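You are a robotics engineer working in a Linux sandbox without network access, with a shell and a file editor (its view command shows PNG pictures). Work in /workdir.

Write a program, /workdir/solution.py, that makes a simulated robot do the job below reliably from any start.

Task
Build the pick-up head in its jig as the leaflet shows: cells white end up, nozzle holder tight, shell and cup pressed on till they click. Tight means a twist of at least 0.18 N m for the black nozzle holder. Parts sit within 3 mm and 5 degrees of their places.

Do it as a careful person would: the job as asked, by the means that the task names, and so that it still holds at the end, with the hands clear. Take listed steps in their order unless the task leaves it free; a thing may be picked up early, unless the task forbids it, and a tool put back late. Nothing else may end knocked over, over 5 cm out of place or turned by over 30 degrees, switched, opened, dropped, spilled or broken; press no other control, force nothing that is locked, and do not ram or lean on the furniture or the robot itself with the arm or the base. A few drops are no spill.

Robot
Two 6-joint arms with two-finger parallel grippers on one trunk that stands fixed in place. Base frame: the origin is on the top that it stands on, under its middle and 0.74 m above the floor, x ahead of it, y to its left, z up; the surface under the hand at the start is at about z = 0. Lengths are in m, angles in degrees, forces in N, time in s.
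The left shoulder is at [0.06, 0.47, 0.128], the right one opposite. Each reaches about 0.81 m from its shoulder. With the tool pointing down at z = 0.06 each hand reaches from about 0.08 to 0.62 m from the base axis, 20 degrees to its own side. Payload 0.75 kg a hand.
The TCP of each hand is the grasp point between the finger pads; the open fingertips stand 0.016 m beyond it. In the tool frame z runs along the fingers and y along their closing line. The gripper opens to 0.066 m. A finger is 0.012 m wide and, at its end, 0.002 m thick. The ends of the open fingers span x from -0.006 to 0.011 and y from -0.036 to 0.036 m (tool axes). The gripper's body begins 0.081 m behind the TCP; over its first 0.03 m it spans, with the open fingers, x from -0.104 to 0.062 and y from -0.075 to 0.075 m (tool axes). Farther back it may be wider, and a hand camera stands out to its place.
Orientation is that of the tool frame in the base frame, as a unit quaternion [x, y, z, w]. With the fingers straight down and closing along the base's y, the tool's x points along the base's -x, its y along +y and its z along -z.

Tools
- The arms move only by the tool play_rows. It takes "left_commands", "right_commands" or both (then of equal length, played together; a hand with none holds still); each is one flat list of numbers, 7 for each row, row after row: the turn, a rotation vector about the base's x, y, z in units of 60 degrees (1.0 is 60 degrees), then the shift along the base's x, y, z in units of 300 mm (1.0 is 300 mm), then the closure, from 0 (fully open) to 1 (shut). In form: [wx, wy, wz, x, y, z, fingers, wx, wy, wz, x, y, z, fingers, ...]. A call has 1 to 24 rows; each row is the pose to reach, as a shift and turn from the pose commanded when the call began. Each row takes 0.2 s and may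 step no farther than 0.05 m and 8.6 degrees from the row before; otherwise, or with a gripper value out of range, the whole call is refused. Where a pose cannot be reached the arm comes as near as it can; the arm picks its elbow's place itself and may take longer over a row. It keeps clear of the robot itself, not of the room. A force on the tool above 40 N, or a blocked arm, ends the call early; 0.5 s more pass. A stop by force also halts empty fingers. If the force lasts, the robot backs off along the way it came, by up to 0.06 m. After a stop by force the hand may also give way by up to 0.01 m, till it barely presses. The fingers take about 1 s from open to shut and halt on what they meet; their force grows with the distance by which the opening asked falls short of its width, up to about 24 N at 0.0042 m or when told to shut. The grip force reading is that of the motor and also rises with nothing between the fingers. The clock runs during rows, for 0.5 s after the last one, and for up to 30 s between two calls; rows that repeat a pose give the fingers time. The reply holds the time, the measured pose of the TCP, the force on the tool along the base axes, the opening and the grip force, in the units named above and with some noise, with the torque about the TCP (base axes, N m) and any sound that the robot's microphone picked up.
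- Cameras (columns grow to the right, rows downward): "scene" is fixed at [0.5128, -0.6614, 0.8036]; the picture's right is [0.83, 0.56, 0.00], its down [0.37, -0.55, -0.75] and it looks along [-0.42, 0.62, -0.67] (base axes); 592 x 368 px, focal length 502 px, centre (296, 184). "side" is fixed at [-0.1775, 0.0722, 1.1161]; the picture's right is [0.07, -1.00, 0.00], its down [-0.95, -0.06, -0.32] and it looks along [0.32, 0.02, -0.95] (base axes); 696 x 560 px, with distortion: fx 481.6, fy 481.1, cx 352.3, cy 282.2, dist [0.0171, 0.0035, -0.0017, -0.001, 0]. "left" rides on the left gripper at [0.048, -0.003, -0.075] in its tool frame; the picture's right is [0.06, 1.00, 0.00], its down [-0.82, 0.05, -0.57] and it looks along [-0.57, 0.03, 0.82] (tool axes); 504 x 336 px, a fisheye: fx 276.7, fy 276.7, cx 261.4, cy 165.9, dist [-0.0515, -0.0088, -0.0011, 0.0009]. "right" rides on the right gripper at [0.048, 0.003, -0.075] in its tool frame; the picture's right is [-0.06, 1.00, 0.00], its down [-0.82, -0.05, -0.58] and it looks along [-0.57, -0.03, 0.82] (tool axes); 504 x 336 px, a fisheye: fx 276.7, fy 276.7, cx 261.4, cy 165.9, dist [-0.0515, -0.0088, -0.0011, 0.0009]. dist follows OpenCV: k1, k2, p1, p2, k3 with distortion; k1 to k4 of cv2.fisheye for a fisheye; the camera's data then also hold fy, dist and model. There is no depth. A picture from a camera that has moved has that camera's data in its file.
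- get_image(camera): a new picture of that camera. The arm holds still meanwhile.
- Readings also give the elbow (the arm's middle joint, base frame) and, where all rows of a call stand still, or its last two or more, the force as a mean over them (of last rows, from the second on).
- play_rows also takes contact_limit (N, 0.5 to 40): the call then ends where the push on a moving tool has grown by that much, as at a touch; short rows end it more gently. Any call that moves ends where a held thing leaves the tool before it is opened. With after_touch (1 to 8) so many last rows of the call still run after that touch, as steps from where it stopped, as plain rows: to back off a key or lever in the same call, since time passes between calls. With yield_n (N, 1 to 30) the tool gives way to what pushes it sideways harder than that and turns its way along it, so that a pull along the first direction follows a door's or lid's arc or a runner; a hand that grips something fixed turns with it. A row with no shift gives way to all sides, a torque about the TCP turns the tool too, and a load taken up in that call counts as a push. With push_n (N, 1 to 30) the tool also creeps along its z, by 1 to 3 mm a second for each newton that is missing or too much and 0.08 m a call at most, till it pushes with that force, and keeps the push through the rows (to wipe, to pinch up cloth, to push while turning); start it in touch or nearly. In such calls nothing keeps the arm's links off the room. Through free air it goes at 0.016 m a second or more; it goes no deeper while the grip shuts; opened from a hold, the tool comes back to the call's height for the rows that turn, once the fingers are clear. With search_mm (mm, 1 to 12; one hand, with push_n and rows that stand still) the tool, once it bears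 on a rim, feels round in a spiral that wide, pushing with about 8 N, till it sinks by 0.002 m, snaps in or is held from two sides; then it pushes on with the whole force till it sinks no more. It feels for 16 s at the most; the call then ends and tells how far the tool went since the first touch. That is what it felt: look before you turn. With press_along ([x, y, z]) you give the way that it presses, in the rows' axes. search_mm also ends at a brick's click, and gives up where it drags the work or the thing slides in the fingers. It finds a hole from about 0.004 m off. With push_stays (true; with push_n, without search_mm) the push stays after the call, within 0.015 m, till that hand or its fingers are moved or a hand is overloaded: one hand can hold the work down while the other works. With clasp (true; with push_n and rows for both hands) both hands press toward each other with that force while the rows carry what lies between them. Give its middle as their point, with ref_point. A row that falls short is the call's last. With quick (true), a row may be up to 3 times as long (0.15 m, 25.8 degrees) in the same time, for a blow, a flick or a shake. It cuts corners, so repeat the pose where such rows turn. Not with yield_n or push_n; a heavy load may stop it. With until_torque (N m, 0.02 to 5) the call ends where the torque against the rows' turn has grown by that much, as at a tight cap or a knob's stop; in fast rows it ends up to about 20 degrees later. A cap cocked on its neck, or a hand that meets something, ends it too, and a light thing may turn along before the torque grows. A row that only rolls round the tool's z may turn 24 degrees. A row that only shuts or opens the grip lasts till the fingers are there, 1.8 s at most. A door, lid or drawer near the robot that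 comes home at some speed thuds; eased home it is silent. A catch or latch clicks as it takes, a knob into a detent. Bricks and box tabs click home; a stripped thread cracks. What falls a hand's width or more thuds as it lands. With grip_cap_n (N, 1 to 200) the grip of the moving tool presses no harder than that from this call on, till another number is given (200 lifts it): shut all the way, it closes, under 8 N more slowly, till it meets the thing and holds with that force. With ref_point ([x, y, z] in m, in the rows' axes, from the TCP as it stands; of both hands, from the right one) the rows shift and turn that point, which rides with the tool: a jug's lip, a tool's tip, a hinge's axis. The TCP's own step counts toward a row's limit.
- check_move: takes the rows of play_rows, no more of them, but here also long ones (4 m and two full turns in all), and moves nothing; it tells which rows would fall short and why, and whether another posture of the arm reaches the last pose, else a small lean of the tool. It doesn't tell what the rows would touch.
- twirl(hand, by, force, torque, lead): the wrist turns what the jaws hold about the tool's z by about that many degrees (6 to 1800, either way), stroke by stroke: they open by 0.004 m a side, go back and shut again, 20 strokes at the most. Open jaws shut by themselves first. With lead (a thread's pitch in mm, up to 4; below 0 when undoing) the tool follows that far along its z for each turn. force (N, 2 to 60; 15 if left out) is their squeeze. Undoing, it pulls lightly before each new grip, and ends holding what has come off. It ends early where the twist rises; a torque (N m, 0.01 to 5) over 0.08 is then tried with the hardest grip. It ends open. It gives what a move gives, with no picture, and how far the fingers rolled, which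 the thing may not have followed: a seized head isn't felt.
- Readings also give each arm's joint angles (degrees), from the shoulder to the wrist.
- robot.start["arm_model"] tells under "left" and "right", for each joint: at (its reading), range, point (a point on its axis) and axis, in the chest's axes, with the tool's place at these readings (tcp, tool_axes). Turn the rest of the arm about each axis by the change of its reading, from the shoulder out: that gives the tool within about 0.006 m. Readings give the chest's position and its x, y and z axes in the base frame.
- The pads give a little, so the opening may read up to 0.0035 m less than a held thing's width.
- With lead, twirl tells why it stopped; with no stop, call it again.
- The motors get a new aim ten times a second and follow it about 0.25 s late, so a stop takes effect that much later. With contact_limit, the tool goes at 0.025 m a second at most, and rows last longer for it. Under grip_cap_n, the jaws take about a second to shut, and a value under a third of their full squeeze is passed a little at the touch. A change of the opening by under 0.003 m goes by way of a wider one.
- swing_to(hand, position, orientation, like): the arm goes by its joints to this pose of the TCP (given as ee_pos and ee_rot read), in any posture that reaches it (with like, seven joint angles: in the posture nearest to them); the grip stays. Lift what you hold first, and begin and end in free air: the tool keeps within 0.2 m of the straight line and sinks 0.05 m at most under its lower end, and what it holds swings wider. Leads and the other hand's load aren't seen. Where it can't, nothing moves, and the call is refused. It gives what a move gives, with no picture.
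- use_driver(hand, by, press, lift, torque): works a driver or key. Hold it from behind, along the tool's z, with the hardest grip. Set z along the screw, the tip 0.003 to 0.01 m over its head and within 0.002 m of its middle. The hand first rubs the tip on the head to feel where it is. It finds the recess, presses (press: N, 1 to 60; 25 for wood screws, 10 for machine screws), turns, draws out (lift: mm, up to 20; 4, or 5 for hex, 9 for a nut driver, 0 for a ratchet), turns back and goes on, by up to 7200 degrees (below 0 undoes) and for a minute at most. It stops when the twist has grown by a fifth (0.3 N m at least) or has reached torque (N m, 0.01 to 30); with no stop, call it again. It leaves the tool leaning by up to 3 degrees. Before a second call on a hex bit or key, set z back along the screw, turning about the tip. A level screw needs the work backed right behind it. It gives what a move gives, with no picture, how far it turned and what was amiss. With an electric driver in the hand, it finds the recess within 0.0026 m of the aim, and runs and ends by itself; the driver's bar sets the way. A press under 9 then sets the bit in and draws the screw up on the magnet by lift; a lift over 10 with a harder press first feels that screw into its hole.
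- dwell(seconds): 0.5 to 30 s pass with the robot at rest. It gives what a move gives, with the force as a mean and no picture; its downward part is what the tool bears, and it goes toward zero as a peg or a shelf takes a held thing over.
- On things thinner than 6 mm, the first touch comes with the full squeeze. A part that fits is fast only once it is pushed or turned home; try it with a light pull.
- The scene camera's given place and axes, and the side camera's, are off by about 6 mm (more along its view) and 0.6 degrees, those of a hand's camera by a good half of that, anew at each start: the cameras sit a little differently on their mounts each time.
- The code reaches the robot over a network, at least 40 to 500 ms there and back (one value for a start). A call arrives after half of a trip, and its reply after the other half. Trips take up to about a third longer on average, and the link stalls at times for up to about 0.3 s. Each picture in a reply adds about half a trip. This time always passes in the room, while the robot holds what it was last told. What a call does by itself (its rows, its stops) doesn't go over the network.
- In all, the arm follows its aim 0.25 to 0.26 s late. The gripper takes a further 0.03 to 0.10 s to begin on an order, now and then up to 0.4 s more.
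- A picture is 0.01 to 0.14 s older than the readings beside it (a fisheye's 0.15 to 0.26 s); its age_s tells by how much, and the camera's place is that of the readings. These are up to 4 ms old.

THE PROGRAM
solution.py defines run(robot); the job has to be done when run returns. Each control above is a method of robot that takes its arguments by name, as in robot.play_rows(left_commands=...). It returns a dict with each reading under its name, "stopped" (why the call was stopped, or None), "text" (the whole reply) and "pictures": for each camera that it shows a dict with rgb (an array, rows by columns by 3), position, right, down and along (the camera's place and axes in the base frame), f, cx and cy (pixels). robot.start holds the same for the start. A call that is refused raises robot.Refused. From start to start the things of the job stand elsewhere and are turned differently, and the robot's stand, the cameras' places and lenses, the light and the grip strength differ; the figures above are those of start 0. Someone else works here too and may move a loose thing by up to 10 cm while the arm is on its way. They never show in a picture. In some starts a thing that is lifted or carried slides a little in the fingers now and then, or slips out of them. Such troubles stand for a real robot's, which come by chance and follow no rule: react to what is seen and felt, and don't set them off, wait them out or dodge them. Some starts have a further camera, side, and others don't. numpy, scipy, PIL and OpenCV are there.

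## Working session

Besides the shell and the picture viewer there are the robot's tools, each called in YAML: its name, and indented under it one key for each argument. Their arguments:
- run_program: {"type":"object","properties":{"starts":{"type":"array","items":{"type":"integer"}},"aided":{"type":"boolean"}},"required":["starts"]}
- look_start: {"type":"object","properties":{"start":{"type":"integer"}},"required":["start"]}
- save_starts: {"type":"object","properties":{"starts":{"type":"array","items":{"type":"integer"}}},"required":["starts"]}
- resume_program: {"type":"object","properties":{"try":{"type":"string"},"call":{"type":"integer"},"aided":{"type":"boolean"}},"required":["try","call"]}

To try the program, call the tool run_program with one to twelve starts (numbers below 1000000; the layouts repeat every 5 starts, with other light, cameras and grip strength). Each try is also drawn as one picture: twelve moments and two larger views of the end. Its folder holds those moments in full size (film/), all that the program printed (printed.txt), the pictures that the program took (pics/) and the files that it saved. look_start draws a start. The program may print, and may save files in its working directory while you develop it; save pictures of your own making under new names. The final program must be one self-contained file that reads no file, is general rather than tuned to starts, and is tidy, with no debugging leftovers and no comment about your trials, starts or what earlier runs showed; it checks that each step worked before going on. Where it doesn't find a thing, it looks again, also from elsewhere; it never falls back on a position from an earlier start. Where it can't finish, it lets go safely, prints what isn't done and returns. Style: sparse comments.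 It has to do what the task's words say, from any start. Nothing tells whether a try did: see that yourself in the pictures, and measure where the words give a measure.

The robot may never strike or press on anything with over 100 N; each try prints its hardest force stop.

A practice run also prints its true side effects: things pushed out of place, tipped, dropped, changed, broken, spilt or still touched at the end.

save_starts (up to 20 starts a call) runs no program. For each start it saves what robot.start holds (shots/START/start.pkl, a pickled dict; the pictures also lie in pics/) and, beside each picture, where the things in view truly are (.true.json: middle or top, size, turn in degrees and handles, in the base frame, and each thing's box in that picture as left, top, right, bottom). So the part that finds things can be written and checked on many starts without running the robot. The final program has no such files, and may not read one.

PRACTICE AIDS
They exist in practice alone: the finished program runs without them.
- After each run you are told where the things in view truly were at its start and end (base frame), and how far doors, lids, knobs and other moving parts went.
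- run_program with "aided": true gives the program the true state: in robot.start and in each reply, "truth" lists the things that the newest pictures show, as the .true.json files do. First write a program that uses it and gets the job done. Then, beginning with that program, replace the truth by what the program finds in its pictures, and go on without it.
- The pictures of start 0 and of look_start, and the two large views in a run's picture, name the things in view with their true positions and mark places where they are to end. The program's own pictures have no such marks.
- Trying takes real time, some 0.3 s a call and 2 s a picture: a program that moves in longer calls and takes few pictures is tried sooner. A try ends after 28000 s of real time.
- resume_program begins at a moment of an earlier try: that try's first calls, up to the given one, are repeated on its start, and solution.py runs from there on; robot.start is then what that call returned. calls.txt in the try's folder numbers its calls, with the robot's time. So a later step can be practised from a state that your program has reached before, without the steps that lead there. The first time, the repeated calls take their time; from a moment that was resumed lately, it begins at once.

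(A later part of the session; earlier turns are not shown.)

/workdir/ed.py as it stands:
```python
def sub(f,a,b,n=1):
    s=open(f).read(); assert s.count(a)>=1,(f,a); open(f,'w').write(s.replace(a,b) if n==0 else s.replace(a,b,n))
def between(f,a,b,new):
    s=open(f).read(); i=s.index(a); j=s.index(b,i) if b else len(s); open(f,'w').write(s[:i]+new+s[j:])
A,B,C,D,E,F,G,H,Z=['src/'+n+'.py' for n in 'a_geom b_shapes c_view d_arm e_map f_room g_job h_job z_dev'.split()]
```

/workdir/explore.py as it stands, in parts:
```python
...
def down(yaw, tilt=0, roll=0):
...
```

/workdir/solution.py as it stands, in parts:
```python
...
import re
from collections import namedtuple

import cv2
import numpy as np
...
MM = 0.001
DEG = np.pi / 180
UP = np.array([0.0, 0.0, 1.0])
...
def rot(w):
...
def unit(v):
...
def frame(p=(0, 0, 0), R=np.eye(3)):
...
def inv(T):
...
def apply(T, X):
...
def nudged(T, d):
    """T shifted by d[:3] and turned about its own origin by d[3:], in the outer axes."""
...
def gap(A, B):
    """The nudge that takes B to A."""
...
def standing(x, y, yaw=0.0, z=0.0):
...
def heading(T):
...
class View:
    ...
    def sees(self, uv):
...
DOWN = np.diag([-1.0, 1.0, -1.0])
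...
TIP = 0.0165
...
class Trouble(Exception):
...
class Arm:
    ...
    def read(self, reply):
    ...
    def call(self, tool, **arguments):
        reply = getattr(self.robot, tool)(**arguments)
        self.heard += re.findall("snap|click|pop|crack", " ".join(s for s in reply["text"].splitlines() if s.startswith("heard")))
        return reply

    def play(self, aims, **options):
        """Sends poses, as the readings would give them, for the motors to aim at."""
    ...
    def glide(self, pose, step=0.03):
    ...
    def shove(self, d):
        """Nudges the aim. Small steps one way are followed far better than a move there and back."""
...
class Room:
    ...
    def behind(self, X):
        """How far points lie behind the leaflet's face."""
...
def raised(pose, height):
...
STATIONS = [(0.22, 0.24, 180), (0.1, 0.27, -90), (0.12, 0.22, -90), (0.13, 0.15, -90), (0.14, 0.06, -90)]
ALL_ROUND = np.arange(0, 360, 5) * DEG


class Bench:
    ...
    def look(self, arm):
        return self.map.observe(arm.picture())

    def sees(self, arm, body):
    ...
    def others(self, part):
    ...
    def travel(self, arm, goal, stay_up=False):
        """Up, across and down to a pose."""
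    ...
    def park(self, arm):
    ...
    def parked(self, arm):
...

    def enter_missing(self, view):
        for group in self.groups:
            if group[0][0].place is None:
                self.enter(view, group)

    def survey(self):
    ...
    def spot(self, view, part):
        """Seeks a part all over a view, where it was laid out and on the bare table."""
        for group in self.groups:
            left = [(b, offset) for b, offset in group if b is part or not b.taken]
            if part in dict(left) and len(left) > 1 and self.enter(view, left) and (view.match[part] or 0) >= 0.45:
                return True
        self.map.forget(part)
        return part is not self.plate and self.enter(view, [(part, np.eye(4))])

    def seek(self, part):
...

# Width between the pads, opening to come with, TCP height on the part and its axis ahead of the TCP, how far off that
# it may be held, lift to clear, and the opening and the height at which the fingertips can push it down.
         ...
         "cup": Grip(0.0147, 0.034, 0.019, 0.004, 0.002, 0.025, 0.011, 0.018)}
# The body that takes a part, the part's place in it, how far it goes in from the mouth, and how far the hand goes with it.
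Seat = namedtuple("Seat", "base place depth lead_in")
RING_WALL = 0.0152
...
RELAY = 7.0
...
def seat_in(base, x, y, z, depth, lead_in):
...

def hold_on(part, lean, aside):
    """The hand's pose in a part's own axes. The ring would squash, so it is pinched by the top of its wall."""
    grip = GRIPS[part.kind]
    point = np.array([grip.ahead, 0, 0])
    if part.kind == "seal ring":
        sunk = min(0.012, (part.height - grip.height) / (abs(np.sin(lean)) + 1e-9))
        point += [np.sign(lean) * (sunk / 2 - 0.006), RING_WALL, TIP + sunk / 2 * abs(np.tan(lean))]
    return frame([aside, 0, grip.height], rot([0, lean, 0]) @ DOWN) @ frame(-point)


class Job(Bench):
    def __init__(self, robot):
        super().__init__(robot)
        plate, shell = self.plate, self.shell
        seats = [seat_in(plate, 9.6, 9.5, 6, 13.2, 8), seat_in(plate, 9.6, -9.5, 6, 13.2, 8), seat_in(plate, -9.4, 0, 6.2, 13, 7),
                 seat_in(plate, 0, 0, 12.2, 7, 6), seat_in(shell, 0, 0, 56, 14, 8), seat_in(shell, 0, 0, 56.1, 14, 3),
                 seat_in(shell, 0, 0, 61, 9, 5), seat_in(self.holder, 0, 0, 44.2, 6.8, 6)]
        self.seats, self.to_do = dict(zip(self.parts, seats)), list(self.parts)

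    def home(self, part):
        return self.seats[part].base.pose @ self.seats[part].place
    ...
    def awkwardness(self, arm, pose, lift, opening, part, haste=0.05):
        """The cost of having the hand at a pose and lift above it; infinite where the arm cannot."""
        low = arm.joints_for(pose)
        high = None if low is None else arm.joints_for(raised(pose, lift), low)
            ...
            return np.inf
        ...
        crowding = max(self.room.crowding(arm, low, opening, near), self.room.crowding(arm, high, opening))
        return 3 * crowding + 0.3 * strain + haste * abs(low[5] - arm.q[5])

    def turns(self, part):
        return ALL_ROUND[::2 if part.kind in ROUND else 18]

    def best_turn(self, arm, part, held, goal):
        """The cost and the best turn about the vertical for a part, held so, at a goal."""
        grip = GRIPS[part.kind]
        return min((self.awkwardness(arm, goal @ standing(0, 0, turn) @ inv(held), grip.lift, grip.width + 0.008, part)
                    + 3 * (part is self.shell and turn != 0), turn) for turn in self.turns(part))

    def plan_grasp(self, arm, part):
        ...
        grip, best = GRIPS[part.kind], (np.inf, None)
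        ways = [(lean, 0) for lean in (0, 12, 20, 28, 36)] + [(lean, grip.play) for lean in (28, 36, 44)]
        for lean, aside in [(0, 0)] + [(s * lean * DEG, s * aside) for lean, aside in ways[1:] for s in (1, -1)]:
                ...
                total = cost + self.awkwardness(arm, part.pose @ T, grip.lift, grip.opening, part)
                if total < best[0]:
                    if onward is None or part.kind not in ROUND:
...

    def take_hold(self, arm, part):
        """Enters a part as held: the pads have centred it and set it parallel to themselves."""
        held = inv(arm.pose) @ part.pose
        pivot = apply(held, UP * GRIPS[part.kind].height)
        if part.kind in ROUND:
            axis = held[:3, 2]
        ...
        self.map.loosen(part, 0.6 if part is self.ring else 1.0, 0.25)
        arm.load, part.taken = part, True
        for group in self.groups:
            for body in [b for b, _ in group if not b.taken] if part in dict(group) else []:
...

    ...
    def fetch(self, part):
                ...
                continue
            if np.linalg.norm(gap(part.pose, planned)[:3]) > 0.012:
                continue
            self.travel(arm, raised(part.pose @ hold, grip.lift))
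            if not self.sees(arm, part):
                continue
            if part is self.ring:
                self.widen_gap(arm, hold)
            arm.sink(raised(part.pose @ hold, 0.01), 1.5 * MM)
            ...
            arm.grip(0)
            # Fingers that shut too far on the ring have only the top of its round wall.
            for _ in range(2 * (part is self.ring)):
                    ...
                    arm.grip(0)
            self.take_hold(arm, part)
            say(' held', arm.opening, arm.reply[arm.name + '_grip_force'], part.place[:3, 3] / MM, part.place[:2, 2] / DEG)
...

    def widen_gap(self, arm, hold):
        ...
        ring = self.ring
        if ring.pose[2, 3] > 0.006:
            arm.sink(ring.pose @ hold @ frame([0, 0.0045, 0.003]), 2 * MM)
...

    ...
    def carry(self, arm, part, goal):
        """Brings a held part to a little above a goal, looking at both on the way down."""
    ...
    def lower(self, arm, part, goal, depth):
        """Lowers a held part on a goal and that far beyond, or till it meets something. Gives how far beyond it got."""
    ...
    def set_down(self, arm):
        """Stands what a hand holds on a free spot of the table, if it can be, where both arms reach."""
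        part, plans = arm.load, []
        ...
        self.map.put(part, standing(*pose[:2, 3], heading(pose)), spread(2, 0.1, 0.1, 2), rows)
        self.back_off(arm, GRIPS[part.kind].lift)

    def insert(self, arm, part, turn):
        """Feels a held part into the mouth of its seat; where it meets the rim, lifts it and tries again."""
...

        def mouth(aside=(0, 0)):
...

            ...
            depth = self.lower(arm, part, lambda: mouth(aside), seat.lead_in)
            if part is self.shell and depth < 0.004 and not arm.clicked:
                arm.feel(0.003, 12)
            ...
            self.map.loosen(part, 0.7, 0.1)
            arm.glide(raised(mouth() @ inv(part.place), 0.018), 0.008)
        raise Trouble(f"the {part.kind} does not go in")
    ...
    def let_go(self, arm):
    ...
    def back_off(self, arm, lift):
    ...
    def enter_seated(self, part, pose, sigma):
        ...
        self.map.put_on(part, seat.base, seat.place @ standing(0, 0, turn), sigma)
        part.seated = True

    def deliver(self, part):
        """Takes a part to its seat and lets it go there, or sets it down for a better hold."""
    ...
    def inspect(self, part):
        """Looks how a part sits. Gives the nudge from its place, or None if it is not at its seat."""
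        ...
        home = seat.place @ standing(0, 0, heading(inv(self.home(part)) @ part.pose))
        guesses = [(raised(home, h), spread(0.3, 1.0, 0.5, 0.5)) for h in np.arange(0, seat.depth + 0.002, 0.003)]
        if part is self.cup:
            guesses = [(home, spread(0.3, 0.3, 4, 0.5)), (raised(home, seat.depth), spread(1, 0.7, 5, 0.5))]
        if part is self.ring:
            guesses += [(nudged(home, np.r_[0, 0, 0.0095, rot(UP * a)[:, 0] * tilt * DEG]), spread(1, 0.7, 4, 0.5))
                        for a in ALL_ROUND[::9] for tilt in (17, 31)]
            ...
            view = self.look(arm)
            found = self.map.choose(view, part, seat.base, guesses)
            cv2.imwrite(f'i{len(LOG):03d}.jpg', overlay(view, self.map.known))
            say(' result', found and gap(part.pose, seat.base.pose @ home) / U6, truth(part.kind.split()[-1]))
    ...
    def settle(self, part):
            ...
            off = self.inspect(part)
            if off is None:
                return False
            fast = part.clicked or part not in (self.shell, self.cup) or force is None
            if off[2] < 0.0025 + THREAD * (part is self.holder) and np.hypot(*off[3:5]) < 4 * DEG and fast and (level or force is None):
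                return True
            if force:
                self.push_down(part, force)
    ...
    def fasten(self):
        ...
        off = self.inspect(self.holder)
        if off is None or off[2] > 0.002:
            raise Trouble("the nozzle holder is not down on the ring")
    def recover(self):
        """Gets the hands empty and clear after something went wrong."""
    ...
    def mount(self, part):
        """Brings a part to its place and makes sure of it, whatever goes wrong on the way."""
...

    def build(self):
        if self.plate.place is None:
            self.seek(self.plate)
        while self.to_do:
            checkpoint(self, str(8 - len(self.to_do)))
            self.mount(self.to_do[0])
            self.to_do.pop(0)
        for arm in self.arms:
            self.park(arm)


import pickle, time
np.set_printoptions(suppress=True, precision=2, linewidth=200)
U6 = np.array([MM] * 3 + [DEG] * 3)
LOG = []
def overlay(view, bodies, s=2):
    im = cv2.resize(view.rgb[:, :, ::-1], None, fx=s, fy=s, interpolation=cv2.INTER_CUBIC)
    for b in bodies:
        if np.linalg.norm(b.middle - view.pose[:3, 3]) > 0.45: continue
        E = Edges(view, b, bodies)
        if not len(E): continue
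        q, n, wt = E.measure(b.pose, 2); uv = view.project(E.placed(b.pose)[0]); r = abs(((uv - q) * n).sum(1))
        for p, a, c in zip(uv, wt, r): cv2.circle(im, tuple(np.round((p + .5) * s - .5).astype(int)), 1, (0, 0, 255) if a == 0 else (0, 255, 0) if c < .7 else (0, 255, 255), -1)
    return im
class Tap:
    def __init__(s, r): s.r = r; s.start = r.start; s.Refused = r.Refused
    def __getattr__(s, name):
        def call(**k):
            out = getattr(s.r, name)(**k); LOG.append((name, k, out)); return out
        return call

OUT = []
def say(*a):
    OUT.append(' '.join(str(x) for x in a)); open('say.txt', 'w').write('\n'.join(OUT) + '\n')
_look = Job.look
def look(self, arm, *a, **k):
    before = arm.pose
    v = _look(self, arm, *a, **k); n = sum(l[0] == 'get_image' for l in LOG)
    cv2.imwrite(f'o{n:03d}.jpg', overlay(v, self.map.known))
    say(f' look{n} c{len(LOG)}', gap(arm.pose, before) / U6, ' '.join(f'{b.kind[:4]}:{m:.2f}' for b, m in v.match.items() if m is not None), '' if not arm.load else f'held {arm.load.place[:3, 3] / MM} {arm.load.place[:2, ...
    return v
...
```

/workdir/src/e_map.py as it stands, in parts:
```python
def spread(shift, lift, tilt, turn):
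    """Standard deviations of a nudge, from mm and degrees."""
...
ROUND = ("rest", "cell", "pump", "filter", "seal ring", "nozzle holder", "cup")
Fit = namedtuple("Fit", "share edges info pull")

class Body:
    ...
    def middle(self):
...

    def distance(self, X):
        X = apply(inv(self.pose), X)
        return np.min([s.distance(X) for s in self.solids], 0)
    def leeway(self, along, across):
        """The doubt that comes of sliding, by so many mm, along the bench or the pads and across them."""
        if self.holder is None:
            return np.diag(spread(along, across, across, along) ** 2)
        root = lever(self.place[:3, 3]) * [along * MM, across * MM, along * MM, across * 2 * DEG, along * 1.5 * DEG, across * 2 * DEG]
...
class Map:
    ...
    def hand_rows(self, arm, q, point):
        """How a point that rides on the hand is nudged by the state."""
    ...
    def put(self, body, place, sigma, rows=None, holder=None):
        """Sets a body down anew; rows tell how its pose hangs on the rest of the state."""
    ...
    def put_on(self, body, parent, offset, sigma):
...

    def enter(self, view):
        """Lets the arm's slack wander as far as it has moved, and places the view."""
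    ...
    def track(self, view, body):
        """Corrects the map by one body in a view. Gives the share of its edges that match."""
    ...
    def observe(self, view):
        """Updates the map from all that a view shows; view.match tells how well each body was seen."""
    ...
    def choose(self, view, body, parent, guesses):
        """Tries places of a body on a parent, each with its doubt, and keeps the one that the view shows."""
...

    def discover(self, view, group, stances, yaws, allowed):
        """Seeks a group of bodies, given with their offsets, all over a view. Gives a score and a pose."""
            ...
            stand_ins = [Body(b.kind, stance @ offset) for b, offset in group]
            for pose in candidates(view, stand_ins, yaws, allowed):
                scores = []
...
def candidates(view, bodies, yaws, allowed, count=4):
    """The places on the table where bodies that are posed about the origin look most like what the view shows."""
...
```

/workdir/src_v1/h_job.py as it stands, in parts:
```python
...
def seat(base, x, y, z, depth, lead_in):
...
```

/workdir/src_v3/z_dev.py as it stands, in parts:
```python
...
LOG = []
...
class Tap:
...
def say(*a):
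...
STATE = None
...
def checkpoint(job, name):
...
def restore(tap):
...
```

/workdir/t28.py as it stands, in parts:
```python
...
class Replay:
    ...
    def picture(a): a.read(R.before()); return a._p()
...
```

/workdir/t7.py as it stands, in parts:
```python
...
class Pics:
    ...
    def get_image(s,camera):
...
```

```bash
cd /workdir && python3 - <<'E'
from ed import *
# arm
sub(D,'''        reply = getattr(self.robot, tool)(**arguments)
''','''        try:
            reply = getattr(self.robot, tool)(**arguments)
        except self.robot.Refused as refusal:
            raise Trouble(f"the robot refused ({refusal})")
''')
# map
sub(E,'''        if self.holder is None:
            return np.diag(spread(along, across, across, along) ** 2)''','''        if self.holder is None:
            return np.diag((spread(1, 1, 4, 2) * along if self.fallen else spread(along, across, across, along)) ** 2)''')
sub(E,'''    def distance(self, X):
        X = apply(inv(self.pose), X)''','''    def stances(self):
        """The ways it can rest on the table: upright, on its side and on its head."""
        side = max(s.r + s.half[0] for s in self.solids)
        lying = frame(UP * side, rot([0, np.pi / 2, 0])) @ frame(-UP * self.height / 2)
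        ways = [np.eye(4), lying, frame(UP * self.height, rot([0, np.pi, 0]))]
        return ways[:{"seal ring": 1, "cup": 3}.get(self.kind, 2)]

    def turns(self):
        return ALL_ROUND[::2 if self.kind in ROUND else 18]

    def distance(self, X):
        X = apply(inv(self.pose), X)''')
sub(E,'''Fit = namedtuple(''','''ALL_ROUND = np.arange(0, 360, 5) * DEG
Fit = namedtuple(''')
sub(E,'''    def discover(self, view, group, stances, yaws, allowed):''','''    def discover(self, view, group, stances, allowed):''')
sub(E,'''            for pose in candidates(view, stand_ins, yaws, allowed):''','''            kind = stand_ins[0].kind
            count = None if abs(stance[2, 2]) < 0.5 else 1 if kind in ROUND else 18 if kind == "shell" else None
            for pose in candidates(view, stand_ins, ALL_ROUND[:count], allowed):''')
# bench
sub(G,'''ALL_ROUND = np.arange(0, 360, 5) * DEG
''','')
sub(G,'''        return self.map.observe(arm.picture())
''','''        """Updates the map by a new picture, and seeks in it what someone has moved."""
        view = self.map.observe(arm.picture())
        for group in self.groups[1:]:
            body = group[0][0]
            if not body.taken and view.match.get(body) is not None and view.match[body] < 0.3:
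                self.enter(view, [(b, offset) for b, offset in group if not b.taken])
        return view
''')
between(G,'''    def enter(self''','''    def enter_missing''','''    def enter(self, view, group, stances=(np.eye(4),)):
        """Puts a group into the map if the view shows it."""
        body, offset = group[0]
        twins = [b.middle[:2] for b in self.others(body) if b.kind == body.kind]

        def allowed(spots):
            return np.all([self.room.behind(spots) < 0.01] + [np.linalg.norm(spots[..., :2] - t, axis=-1) > 0.025 for t in twins], 0)

        score, pose = self.map.discover(view, group, stances, allowed)
        if score < 0.45:
            return False
        before = [part.place for part, _ in group]
        body.fallen = body.taken or pose[2, 2] < 0.5
        rows = self.map.hand_rows(view.arm, view.q, pose[:3, 3]) * np.array([1, 1, 0, 0, 0, 1])[:, None]
        self.map.put(body, pose @ offset, spread(6, 3, 8, 5) if body.fallen else spread(6, 0.1, 0.1, 4), rows)
        for part, place in group[1:]:
            self.map.put_on(part, body, inv(offset) @ place, spread(0.4, 0.1, 0.03 if part is self.plate else 0.4, 0.7))
        for part, _ in group:
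            view.match[part] = part is self.rest or self.map.track(view, part)
        say('  enter', body.kind, score, view.match[body], body.middle / MM, body.pose[:3, 2])
        if (view.match[body] or 0) >= 0.45:
            return True
        for (part, _), place in zip(group, before):
            self.map.put(part, place, spread(2, 0.1, 0.1, 2))
        return False

''')
sub(G,'''self.enter(view, [(part, np.eye(4))])''','''self.enter(view, [(part, np.eye(4))], part.stances())''')
# job
between(H,'''# Width between the pads''','''# The body that takes''','''# Width between the pads, opening to come with, TCP height on the part and its axis ahead of the TCP, how far off that it may be
# held, height of the hold when it lies, lift to clear, and the opening and the height at which the fingertips can push it down.
Grip = namedtuple("Grip", "width opening height ahead play waist lift straddle top")
GRIPS = {"cell": Grip(0.014, 0.03, 0.043, 0.0025, 0.004, 0.036, 0.032, 0.002, 0.0492),
         "pump": Grip(0.0155, 0.031, 0.046, 0.002, 0.003, 0.035, 0.032, 0.008, 0.046),
         "shell": Grip(0.046, 0.064, 0.046, 0.0025, 0.012, 0.04, 0.045, 0.032, 0.0561),
         "filter": Grip(0.014, 0.03, 0.029, 0.004, 0.002, 0.017, 0.025, 0.002, 0.024),
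         "seal ring": Grip(0.0045, 0.066, 0.0025, 0.005, 0, 0.0025, 0.025, 0.027, 0.005),
         "nozzle holder": Grip(0.032, 0.054, 0.024, 0.0, 0.004, 0.015, 0.05, 0.022, 0.022),
         "cup": Grip(0.0147, 0.034, 0.019, 0.004, 0.002, 0.008, 0.025, 0.011, 0.018)}
''')
between(H,'''def hold_on(''','''class Job''','''def holds_on(part):
    """Poses of the hand in a part's own axes, each with its cost."""
    grip, ring = GRIPS[part.kind], part.kind == "seal ring"
    if part.pose[2, 2] < 0.7 and not ring:
        for lean in np.radians([-55, 50, -48, -65, -90, -130]):
            depth = min(TIP, (grip.width / 2 - 0.002 - 0.005 * abs(np.cos(lean))) / abs(np.sin(lean)))
            yield 0.0, frame(UP * grip.waist, rot([0, lean, 0]) @ DOWN) @ frame([-0.0047, 0, depth - TIP])
        return
    ways = [(lean, 0) for lean in (6, 12, 20, 28, 36)] + [(lean, grip.play) for lean in (28, 36, 44)]
    for lean, aside in [(0, 0)] + [(s * lean * DEG, s * aside) for lean, aside in ways for s in (1, -1)]:
        # The ring would squash, so the fingertips pinch it by its wall, which they hold well only when nearly upright.
        point = np.array([grip.ahead, 0, 0]) + ring * np.array([0, RING_WALL, TIP + 0.003 * abs(np.tan(lean))])
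        cost = (lean / ((4.5 if ring else 22) * DEG)) ** 2 + 0.3 * (lean != 0) + 0.5 * (aside != 0)
        yield cost, frame([aside, 0, grip.height], rot([0, lean, 0]) @ DOWN) @ frame(-point)


''')
sub(H,'''        self.seats, self.to_do = dict(zip(self.parts, seats)), list(self.parts)
''','''        self.seats, self.to_do = dict(zip(self.parts, seats)), list(self.parts)
        self.seats[plate] = seat_in(self.jig, 0, 0, 8, 0, 0)
''')
sub(H,'''        return 3 * crowding + 0.3 * strain + haste''','''        return 3 * crowding + 0.3 * strain + 4 * pose[2, 1] ** 2 + haste''')
sub(H,'''    def turns(self, part):
        return ALL_ROUND[::2 if part.kind in ROUND else 18]

''','')
sub(H,'self.turns(part)','part.turns()',0)
between(H,'''        ways = [(lean, 0) for lean in (0, 12''','''                if total < best[0]:''','''        for cost, hold in holds_on(part):
            onward = None
            for turn in part.turns() if cost < best[0] else []:
                T = standing(0, 0, turn) @ hold
                total = cost + self.awkwardness(arm, part.pose @ T, grip.lift, grip.opening, part)
                if part is self.ring:
                    # A ring that leans on something is free at its low side.
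                    total += 4 * (part.pose[2, :2] @ unit(T[:2, 3]) + np.hypot(*part.pose[2, :2]))
''')
sub(H,'''        pivot = apply(held, UP * GRIPS[part.kind].height)
''','''        pivot = apply(held, UP * np.clip(apply(inv(held), [0.004, 0, 0.008])[2], 0, part.height))
''')
sub(H,'''        arm.load, part.taken = part, True
''','''        arm.load, part.taken, part.fallen = part, True, False
''')
between(H,'''            if np.linalg.norm(gap(part.pose, planned)[:3]) > 0.012:''','''            if part is self.ring:
                self.widen''','''            if np.linalg.norm(gap(part.pose, planned)[:3]) > 0.012:
                continue
            self.travel(arm, raised(part.pose @ hold, grip.lift))
            if not self.sees(arm, part) or self.awkwardness(arm, part.pose @ hold, grip.lift, grip.opening, part) > 1.5 * cost + 2:
                continue
''')
between(H,'''            # Fingers that shut too far''','''            self.take_hold(arm, part)''','')
sub(H,'''        if ring.pose[2, 3] > 0.006:''','''        if ring.pose[2, 3] > 0.009 and ring.pose[2, 2] > 0.99:''')
between(H,'''        """Stands what a hand holds''','''        self.back_off(arm, GRIPS[part.kind].lift)

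    def insert''','''        """Puts what a hand holds on a free spot of the table: upright, or else with its top toward the shoulder."""
        part, plans = arm.load, []
        spots = [np.array([x, y, 0]) for x in (0.15, 0.12, 0.09, 0.03, -0.02) for y in np.arange(-0.27, 0.28, 0.03)]
        spots.sort(key=lambda spot: np.linalg.norm(spot - [0.14, 0, 0]))
        for spot in spots:
            room = min(b.distance(spot + UP * 0.005) for b in self.others(part)) - part.radius
            if len(plans) < 16 and room > 0.022 and np.linalg.norm(spot) > 0.08:
                back = arm.shoulder - spot
                for toll, yaw, stance in zip((0, RELAY), (heading(self.home(part)), np.arctan2(back[1], back[0])), part.stances()):
                    goal = standing(*spot[:2], yaw) @ stance
                    cost, turn = self.best_turn(arm, part, part.place, goal)
                    plans.append((cost + toll + 0.05 / room + 0.1 * len(plans), goal @ standing(0, 0, turn)))
        cost, goal = min(plans, key=lambda p: p[0], default=(np.inf, None))
        if cost == np.inf:
            raise Trouble(f"there is no room to set the {part.kind} down")
        say('set down', part.kind, cost, goal[:3, 3] / MM, goal[2, 2])
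        self.carry(arm, part, lambda: goal)
        self.lower(arm, part, lambda: goal, 0.005)
        level = np.array([1, 1, 0, 0, 0, 1])
        pose = nudged(goal, gap(arm.pose @ part.place, goal) * level)
        self.let_go(arm)
        self.map.put(part, pose, spread(2, 0.1, 0.1, 2), self.map.hand_rows(arm, arm.q, pose[:3, 3]) * level[:, None])
''')
sub(H,'''            if part is self.shell and depth < 0.004 and not arm.clicked:''','''            if part is self.shell and abs(depth) < 0.004 and not arm.clicked:''')
sub(H,'''            arm.glide(raised(mouth() @ inv(part.place), 0.018), 0.008)''','''            arm.glide(raised(mouth() @ inv(part.place), max(0.018, 0.012 - depth)), 0.008)''')
sub(H,'''        guesses = [(raised(home, h), spread(0.3, 1.0, 0.5, 0.5)) for h in np.arange(0, seat.depth + 0.002, 0.003)]
''','''        guesses = [(raised(home, h), spread(0.3, 1.0, 0.5, 0.5)) for h in np.arange(0, seat.depth + 0.002, 0.003)]
        askew = [(nudged(home, np.r_[0, 0, seat.depth, rot(UP * a)[:, 0] * 15 * DEG]), spread(2.5, 3, 6, 2)) for a in ALL_ROUND[::9]]
        if part is self.plate:
            guesses = askew = [(home @ standing(0, 0, turn), spread(0.4, 0.1, 0.03, 0.7)) for turn in part.turns()]
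''')
sub(H,'''            found = self.map.choose(view, part, seat.base, guesses)
''','''            found = self.map.choose(view, part, seat.base, guesses) or len(tried) == 3 and self.map.choose(view, part, seat.base, askew)
''')
sub(H,'''            if off is None:
                return False
            fast''','''            if off is None:
                return False
            if np.hypot(*off[3:5]) > 11 * DEG and part is not self.ring and not part.clicked:
                part.seated, part.fallen = False, True
                return False
            fast''')
sub(H,'''        part.seated = True

''','''        part.seated, part.fallen, part.missed = True, False, 0

''')
sub(H,'''        if off is None or off[2] > 0.002:''','''        if off is None or off[2] > 0.003:''')
between(H,'''    def build(self):''',None,'''    def build(self):
        while self.plate.place is None or self.inspect(self.plate) is None:
            self.seek(self.plate)
        covers = {self.shell: self.parts[:3], self.holder: [self.filter, self.ring]}
        while self.to_do:
            checkpoint(self, str(8 - len(self.to_do)))
            for earlier in covers.get(self.to_do[0], []):
                if earlier.missed > 1:
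                    self.mount(earlier)
            self.mount(self.to_do[0])
            self.to_do.pop(0)

    def withdraw(self):
        """Leaves the hands empty and clear, whatever state the job is in."""
        with suppress(Trouble):
            if self.to_do:
                self.recover()
        for arm in self.arms:
            with suppress(Trouble):
                if arm.load:
                    for _ in range(100):
                        if arm.force[2] < 6:
                            arm.shove(np.r_[0, 0, -0.003, 0, 0, 0])
                    self.let_go(arm)
                    self.back_off(arm, 0.05)
                if not self.parked(arm):
                    self.park(arm)


def run(robot):
    job = Job(robot)
    try:
        job.survey()
        job.build()
        print("The pick-up head is built.")
    except Trouble as trouble:
        print(f"Gave up: {trouble}. Not fitted: {', '.join(part.kind for part in job.to_do)}.")
    finally:
        job.withdraw()
''')
sub(H,'''        while self.plate.place is None or self.inspect(self.plate) is None:
            self.seek(self.plate)
''','''        if self.plate.place is None or self.inspect(self.plate) is None:
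            self.seek(self.plate)
            if self.inspect(self.plate) is None:
                raise Trouble("the end plate is not in the jig")
        self.plate.seated = True
''')
sub(A,'''from collections import namedtuple
''','''from collections import namedtuple
from contextlib import suppress
''')
E
cat > x_all.py <<'E'
_run = run
def run(robot):
    tap = Tap(robot)
    try:
        if STATE:
            job = restore(tap)
            try: job.build(); print('done')
            except Trouble as e: print('TROUBLE', e); say('TROUBLE', e)
            job.withdraw()
        else: _run(tap)
        for a in ('left', 'right'): tap.get_image(camera=a)
    finally: pickle.dump((robot.start, LOG), open('log.pkl', 'wb'))
E
cat > build.py <<'E'
import sys,glob,base64,re
main=sys.argv[1] if len(sys.argv)>1 else None
fs=[f for f in sorted(glob.glob('src/*.py')) if 'z_dev' not in f]
s=''.join(open(f).read() for f in fs)
if main:
    s+=open('src/z_dev.py').read()
    if len(sys.argv)>2: s+='STATE = %r\n'%base64.b64encode(open(sys.argv[2],'rb').read())
    s+=open(main).read()
else:
    s=''.join(l for l in s.splitlines(True) if not re.match(r'\s*(say|cv2\.imwrite|checkpoint)\(',l))
open('solution.py','w').write(s)
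E
python3 build.py x_all.py; python3 t28.py 043_start4 12 | tail -12; grep -n "def put" -A10 src/e_map.py | head -14
```

```text
  enter cup 0.9624823566539262 0.9473684210526315 [-39.75 140.4    9.  ] [ 0. -0.  1.]
  enter nozzle holder 0.7719432477095142 0.9347826086956522 [ 89.95 -26.7   25.5 ] [-0.  0.  1.]
  enter jig 0.522186160969536 0.9111111111111111 [  -3.35 -128.83    8.1 ] [-0. -0.  1.]
  enter rack 0.7200428656908006 0.958904109589041 [ 126.72 -242.4     6.5 ] [-0. -0.  1.]
  enter shell 0.7427371359300973 0.8962264150943396 [  14.92 -305.26   35.03] [0. 0. 1.]
leaflet 408.70355178209144 -1 0.27000000000000013 -0.15999999999999986 0.1499999999999999
 look11 c34 [ 0.21 -0.49  0.16 -0.16  0.15 -0.33] rack:0.98 shel:0.97 nozz:0.95 cell:0.93 cell:0.90 pump:0.59 filt:0.93 
  merits [0 0 0 0]
 result False [([0.01, -0.14, 0.018], 0)]
 look12 c36 [ 0.13  0.16 -0.22  0.04  0.02 -0.07] rack:0.99 shel:0.99 cell:0.90 cell:0.90 pump:0.71 filt:0.89 
  merits [0 0 0 0]
 result False [([0.01, -0.14, 0.018], 0)]
89:    def put(self, body, place, sigma, rows=None, holder=None):
90-        """Sets a body down anew; rows tell how its pose hangs on the rest of the state."""
91-        body.place, body.holder = place, holder
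92-        rows = np.zeros((6, len(self.P))) if rows is None else rows
93-        cross = rows @ self.P
94-        own = cross @ rows.T + np.diag(sigma ** 2)
95-        self.P[body.slot], self.P[:, body.slot] = cross, cross.T
96-        self.P[np.ix_(body.slot, body.slot)] = own
97-        self.refresh()
98-
99:    def put_on(self, body, parent, offset, sigma):
100-        pose = parent.pose @ offset
101-        self.put(body, pose, sigma, self.body_rows(parent, pose[:3, 3]))
102-
```

```bash
cd /workdir && ls && wc -l src/*.py && cat build.py
```

```text
ba.pkl
ba.py
ba0.pkl
bound.pkl
build.py
cam.py
ed.py
errm.py
explore.py
fing.py
jigba.py
kin.py
lst.py
mont.py
pics
plot.py
replay.py
runs
shots
show.sh
solution.py
src
src_v1
src_v2
src_v3
start0
t1.py
t10.py
t11.py
t12.py
t13.py
t14.py
t15.py
t16.py
t17.py
t18.py
t19.py
t2.py
t20.py
t21.py
t22.py
t23.py
t24.py
t25.py
t26.py
t27.py
t28.py
t29.py
t3.py
t4.py
t5.py
t6.py
t7.py
t8.py
t9.py
tmp
v
x_all.py
x_cell.py
x_cup.py
x_hold.py
x_id.py
x_lib.py
x_probe.py
x_ring.py
x_sag.py
x_screw.py
x_shell.py
x_survey.py
x_tq.py
   81 src/a_geom.py
  111 src/b_shapes.py
  174 src/c_view.py
  268 src/d_arm.py
  305 src/e_map.py
  120 src/f_room.py
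  170 src/g_job.py
  552 src/h_job.py
   63 src/z_dev.py
 1844 total
import sys,glob,base64,re
main=sys.argv[1] if len(sys.argv)>1 else None
fs=[f for f in sorted(glob.glob('src/*.py')) if 'z_dev' not in f]
s=''.join(open(f).read() for f in fs)
if main:
    s+=open('src/z_dev.py').read()
    if len(sys.argv)>2: s+='STATE = %r\n'%base64.b64encode(open(sys.argv[2],'rb').read())
    s+=open(main).read()
else:
    s=''.join(l for l in s.splitlines(True) if not re.match(r'\s*(say|cv2\.imwrite|checkpoint)\(',l))
open('solution.py','w').write(s)
```

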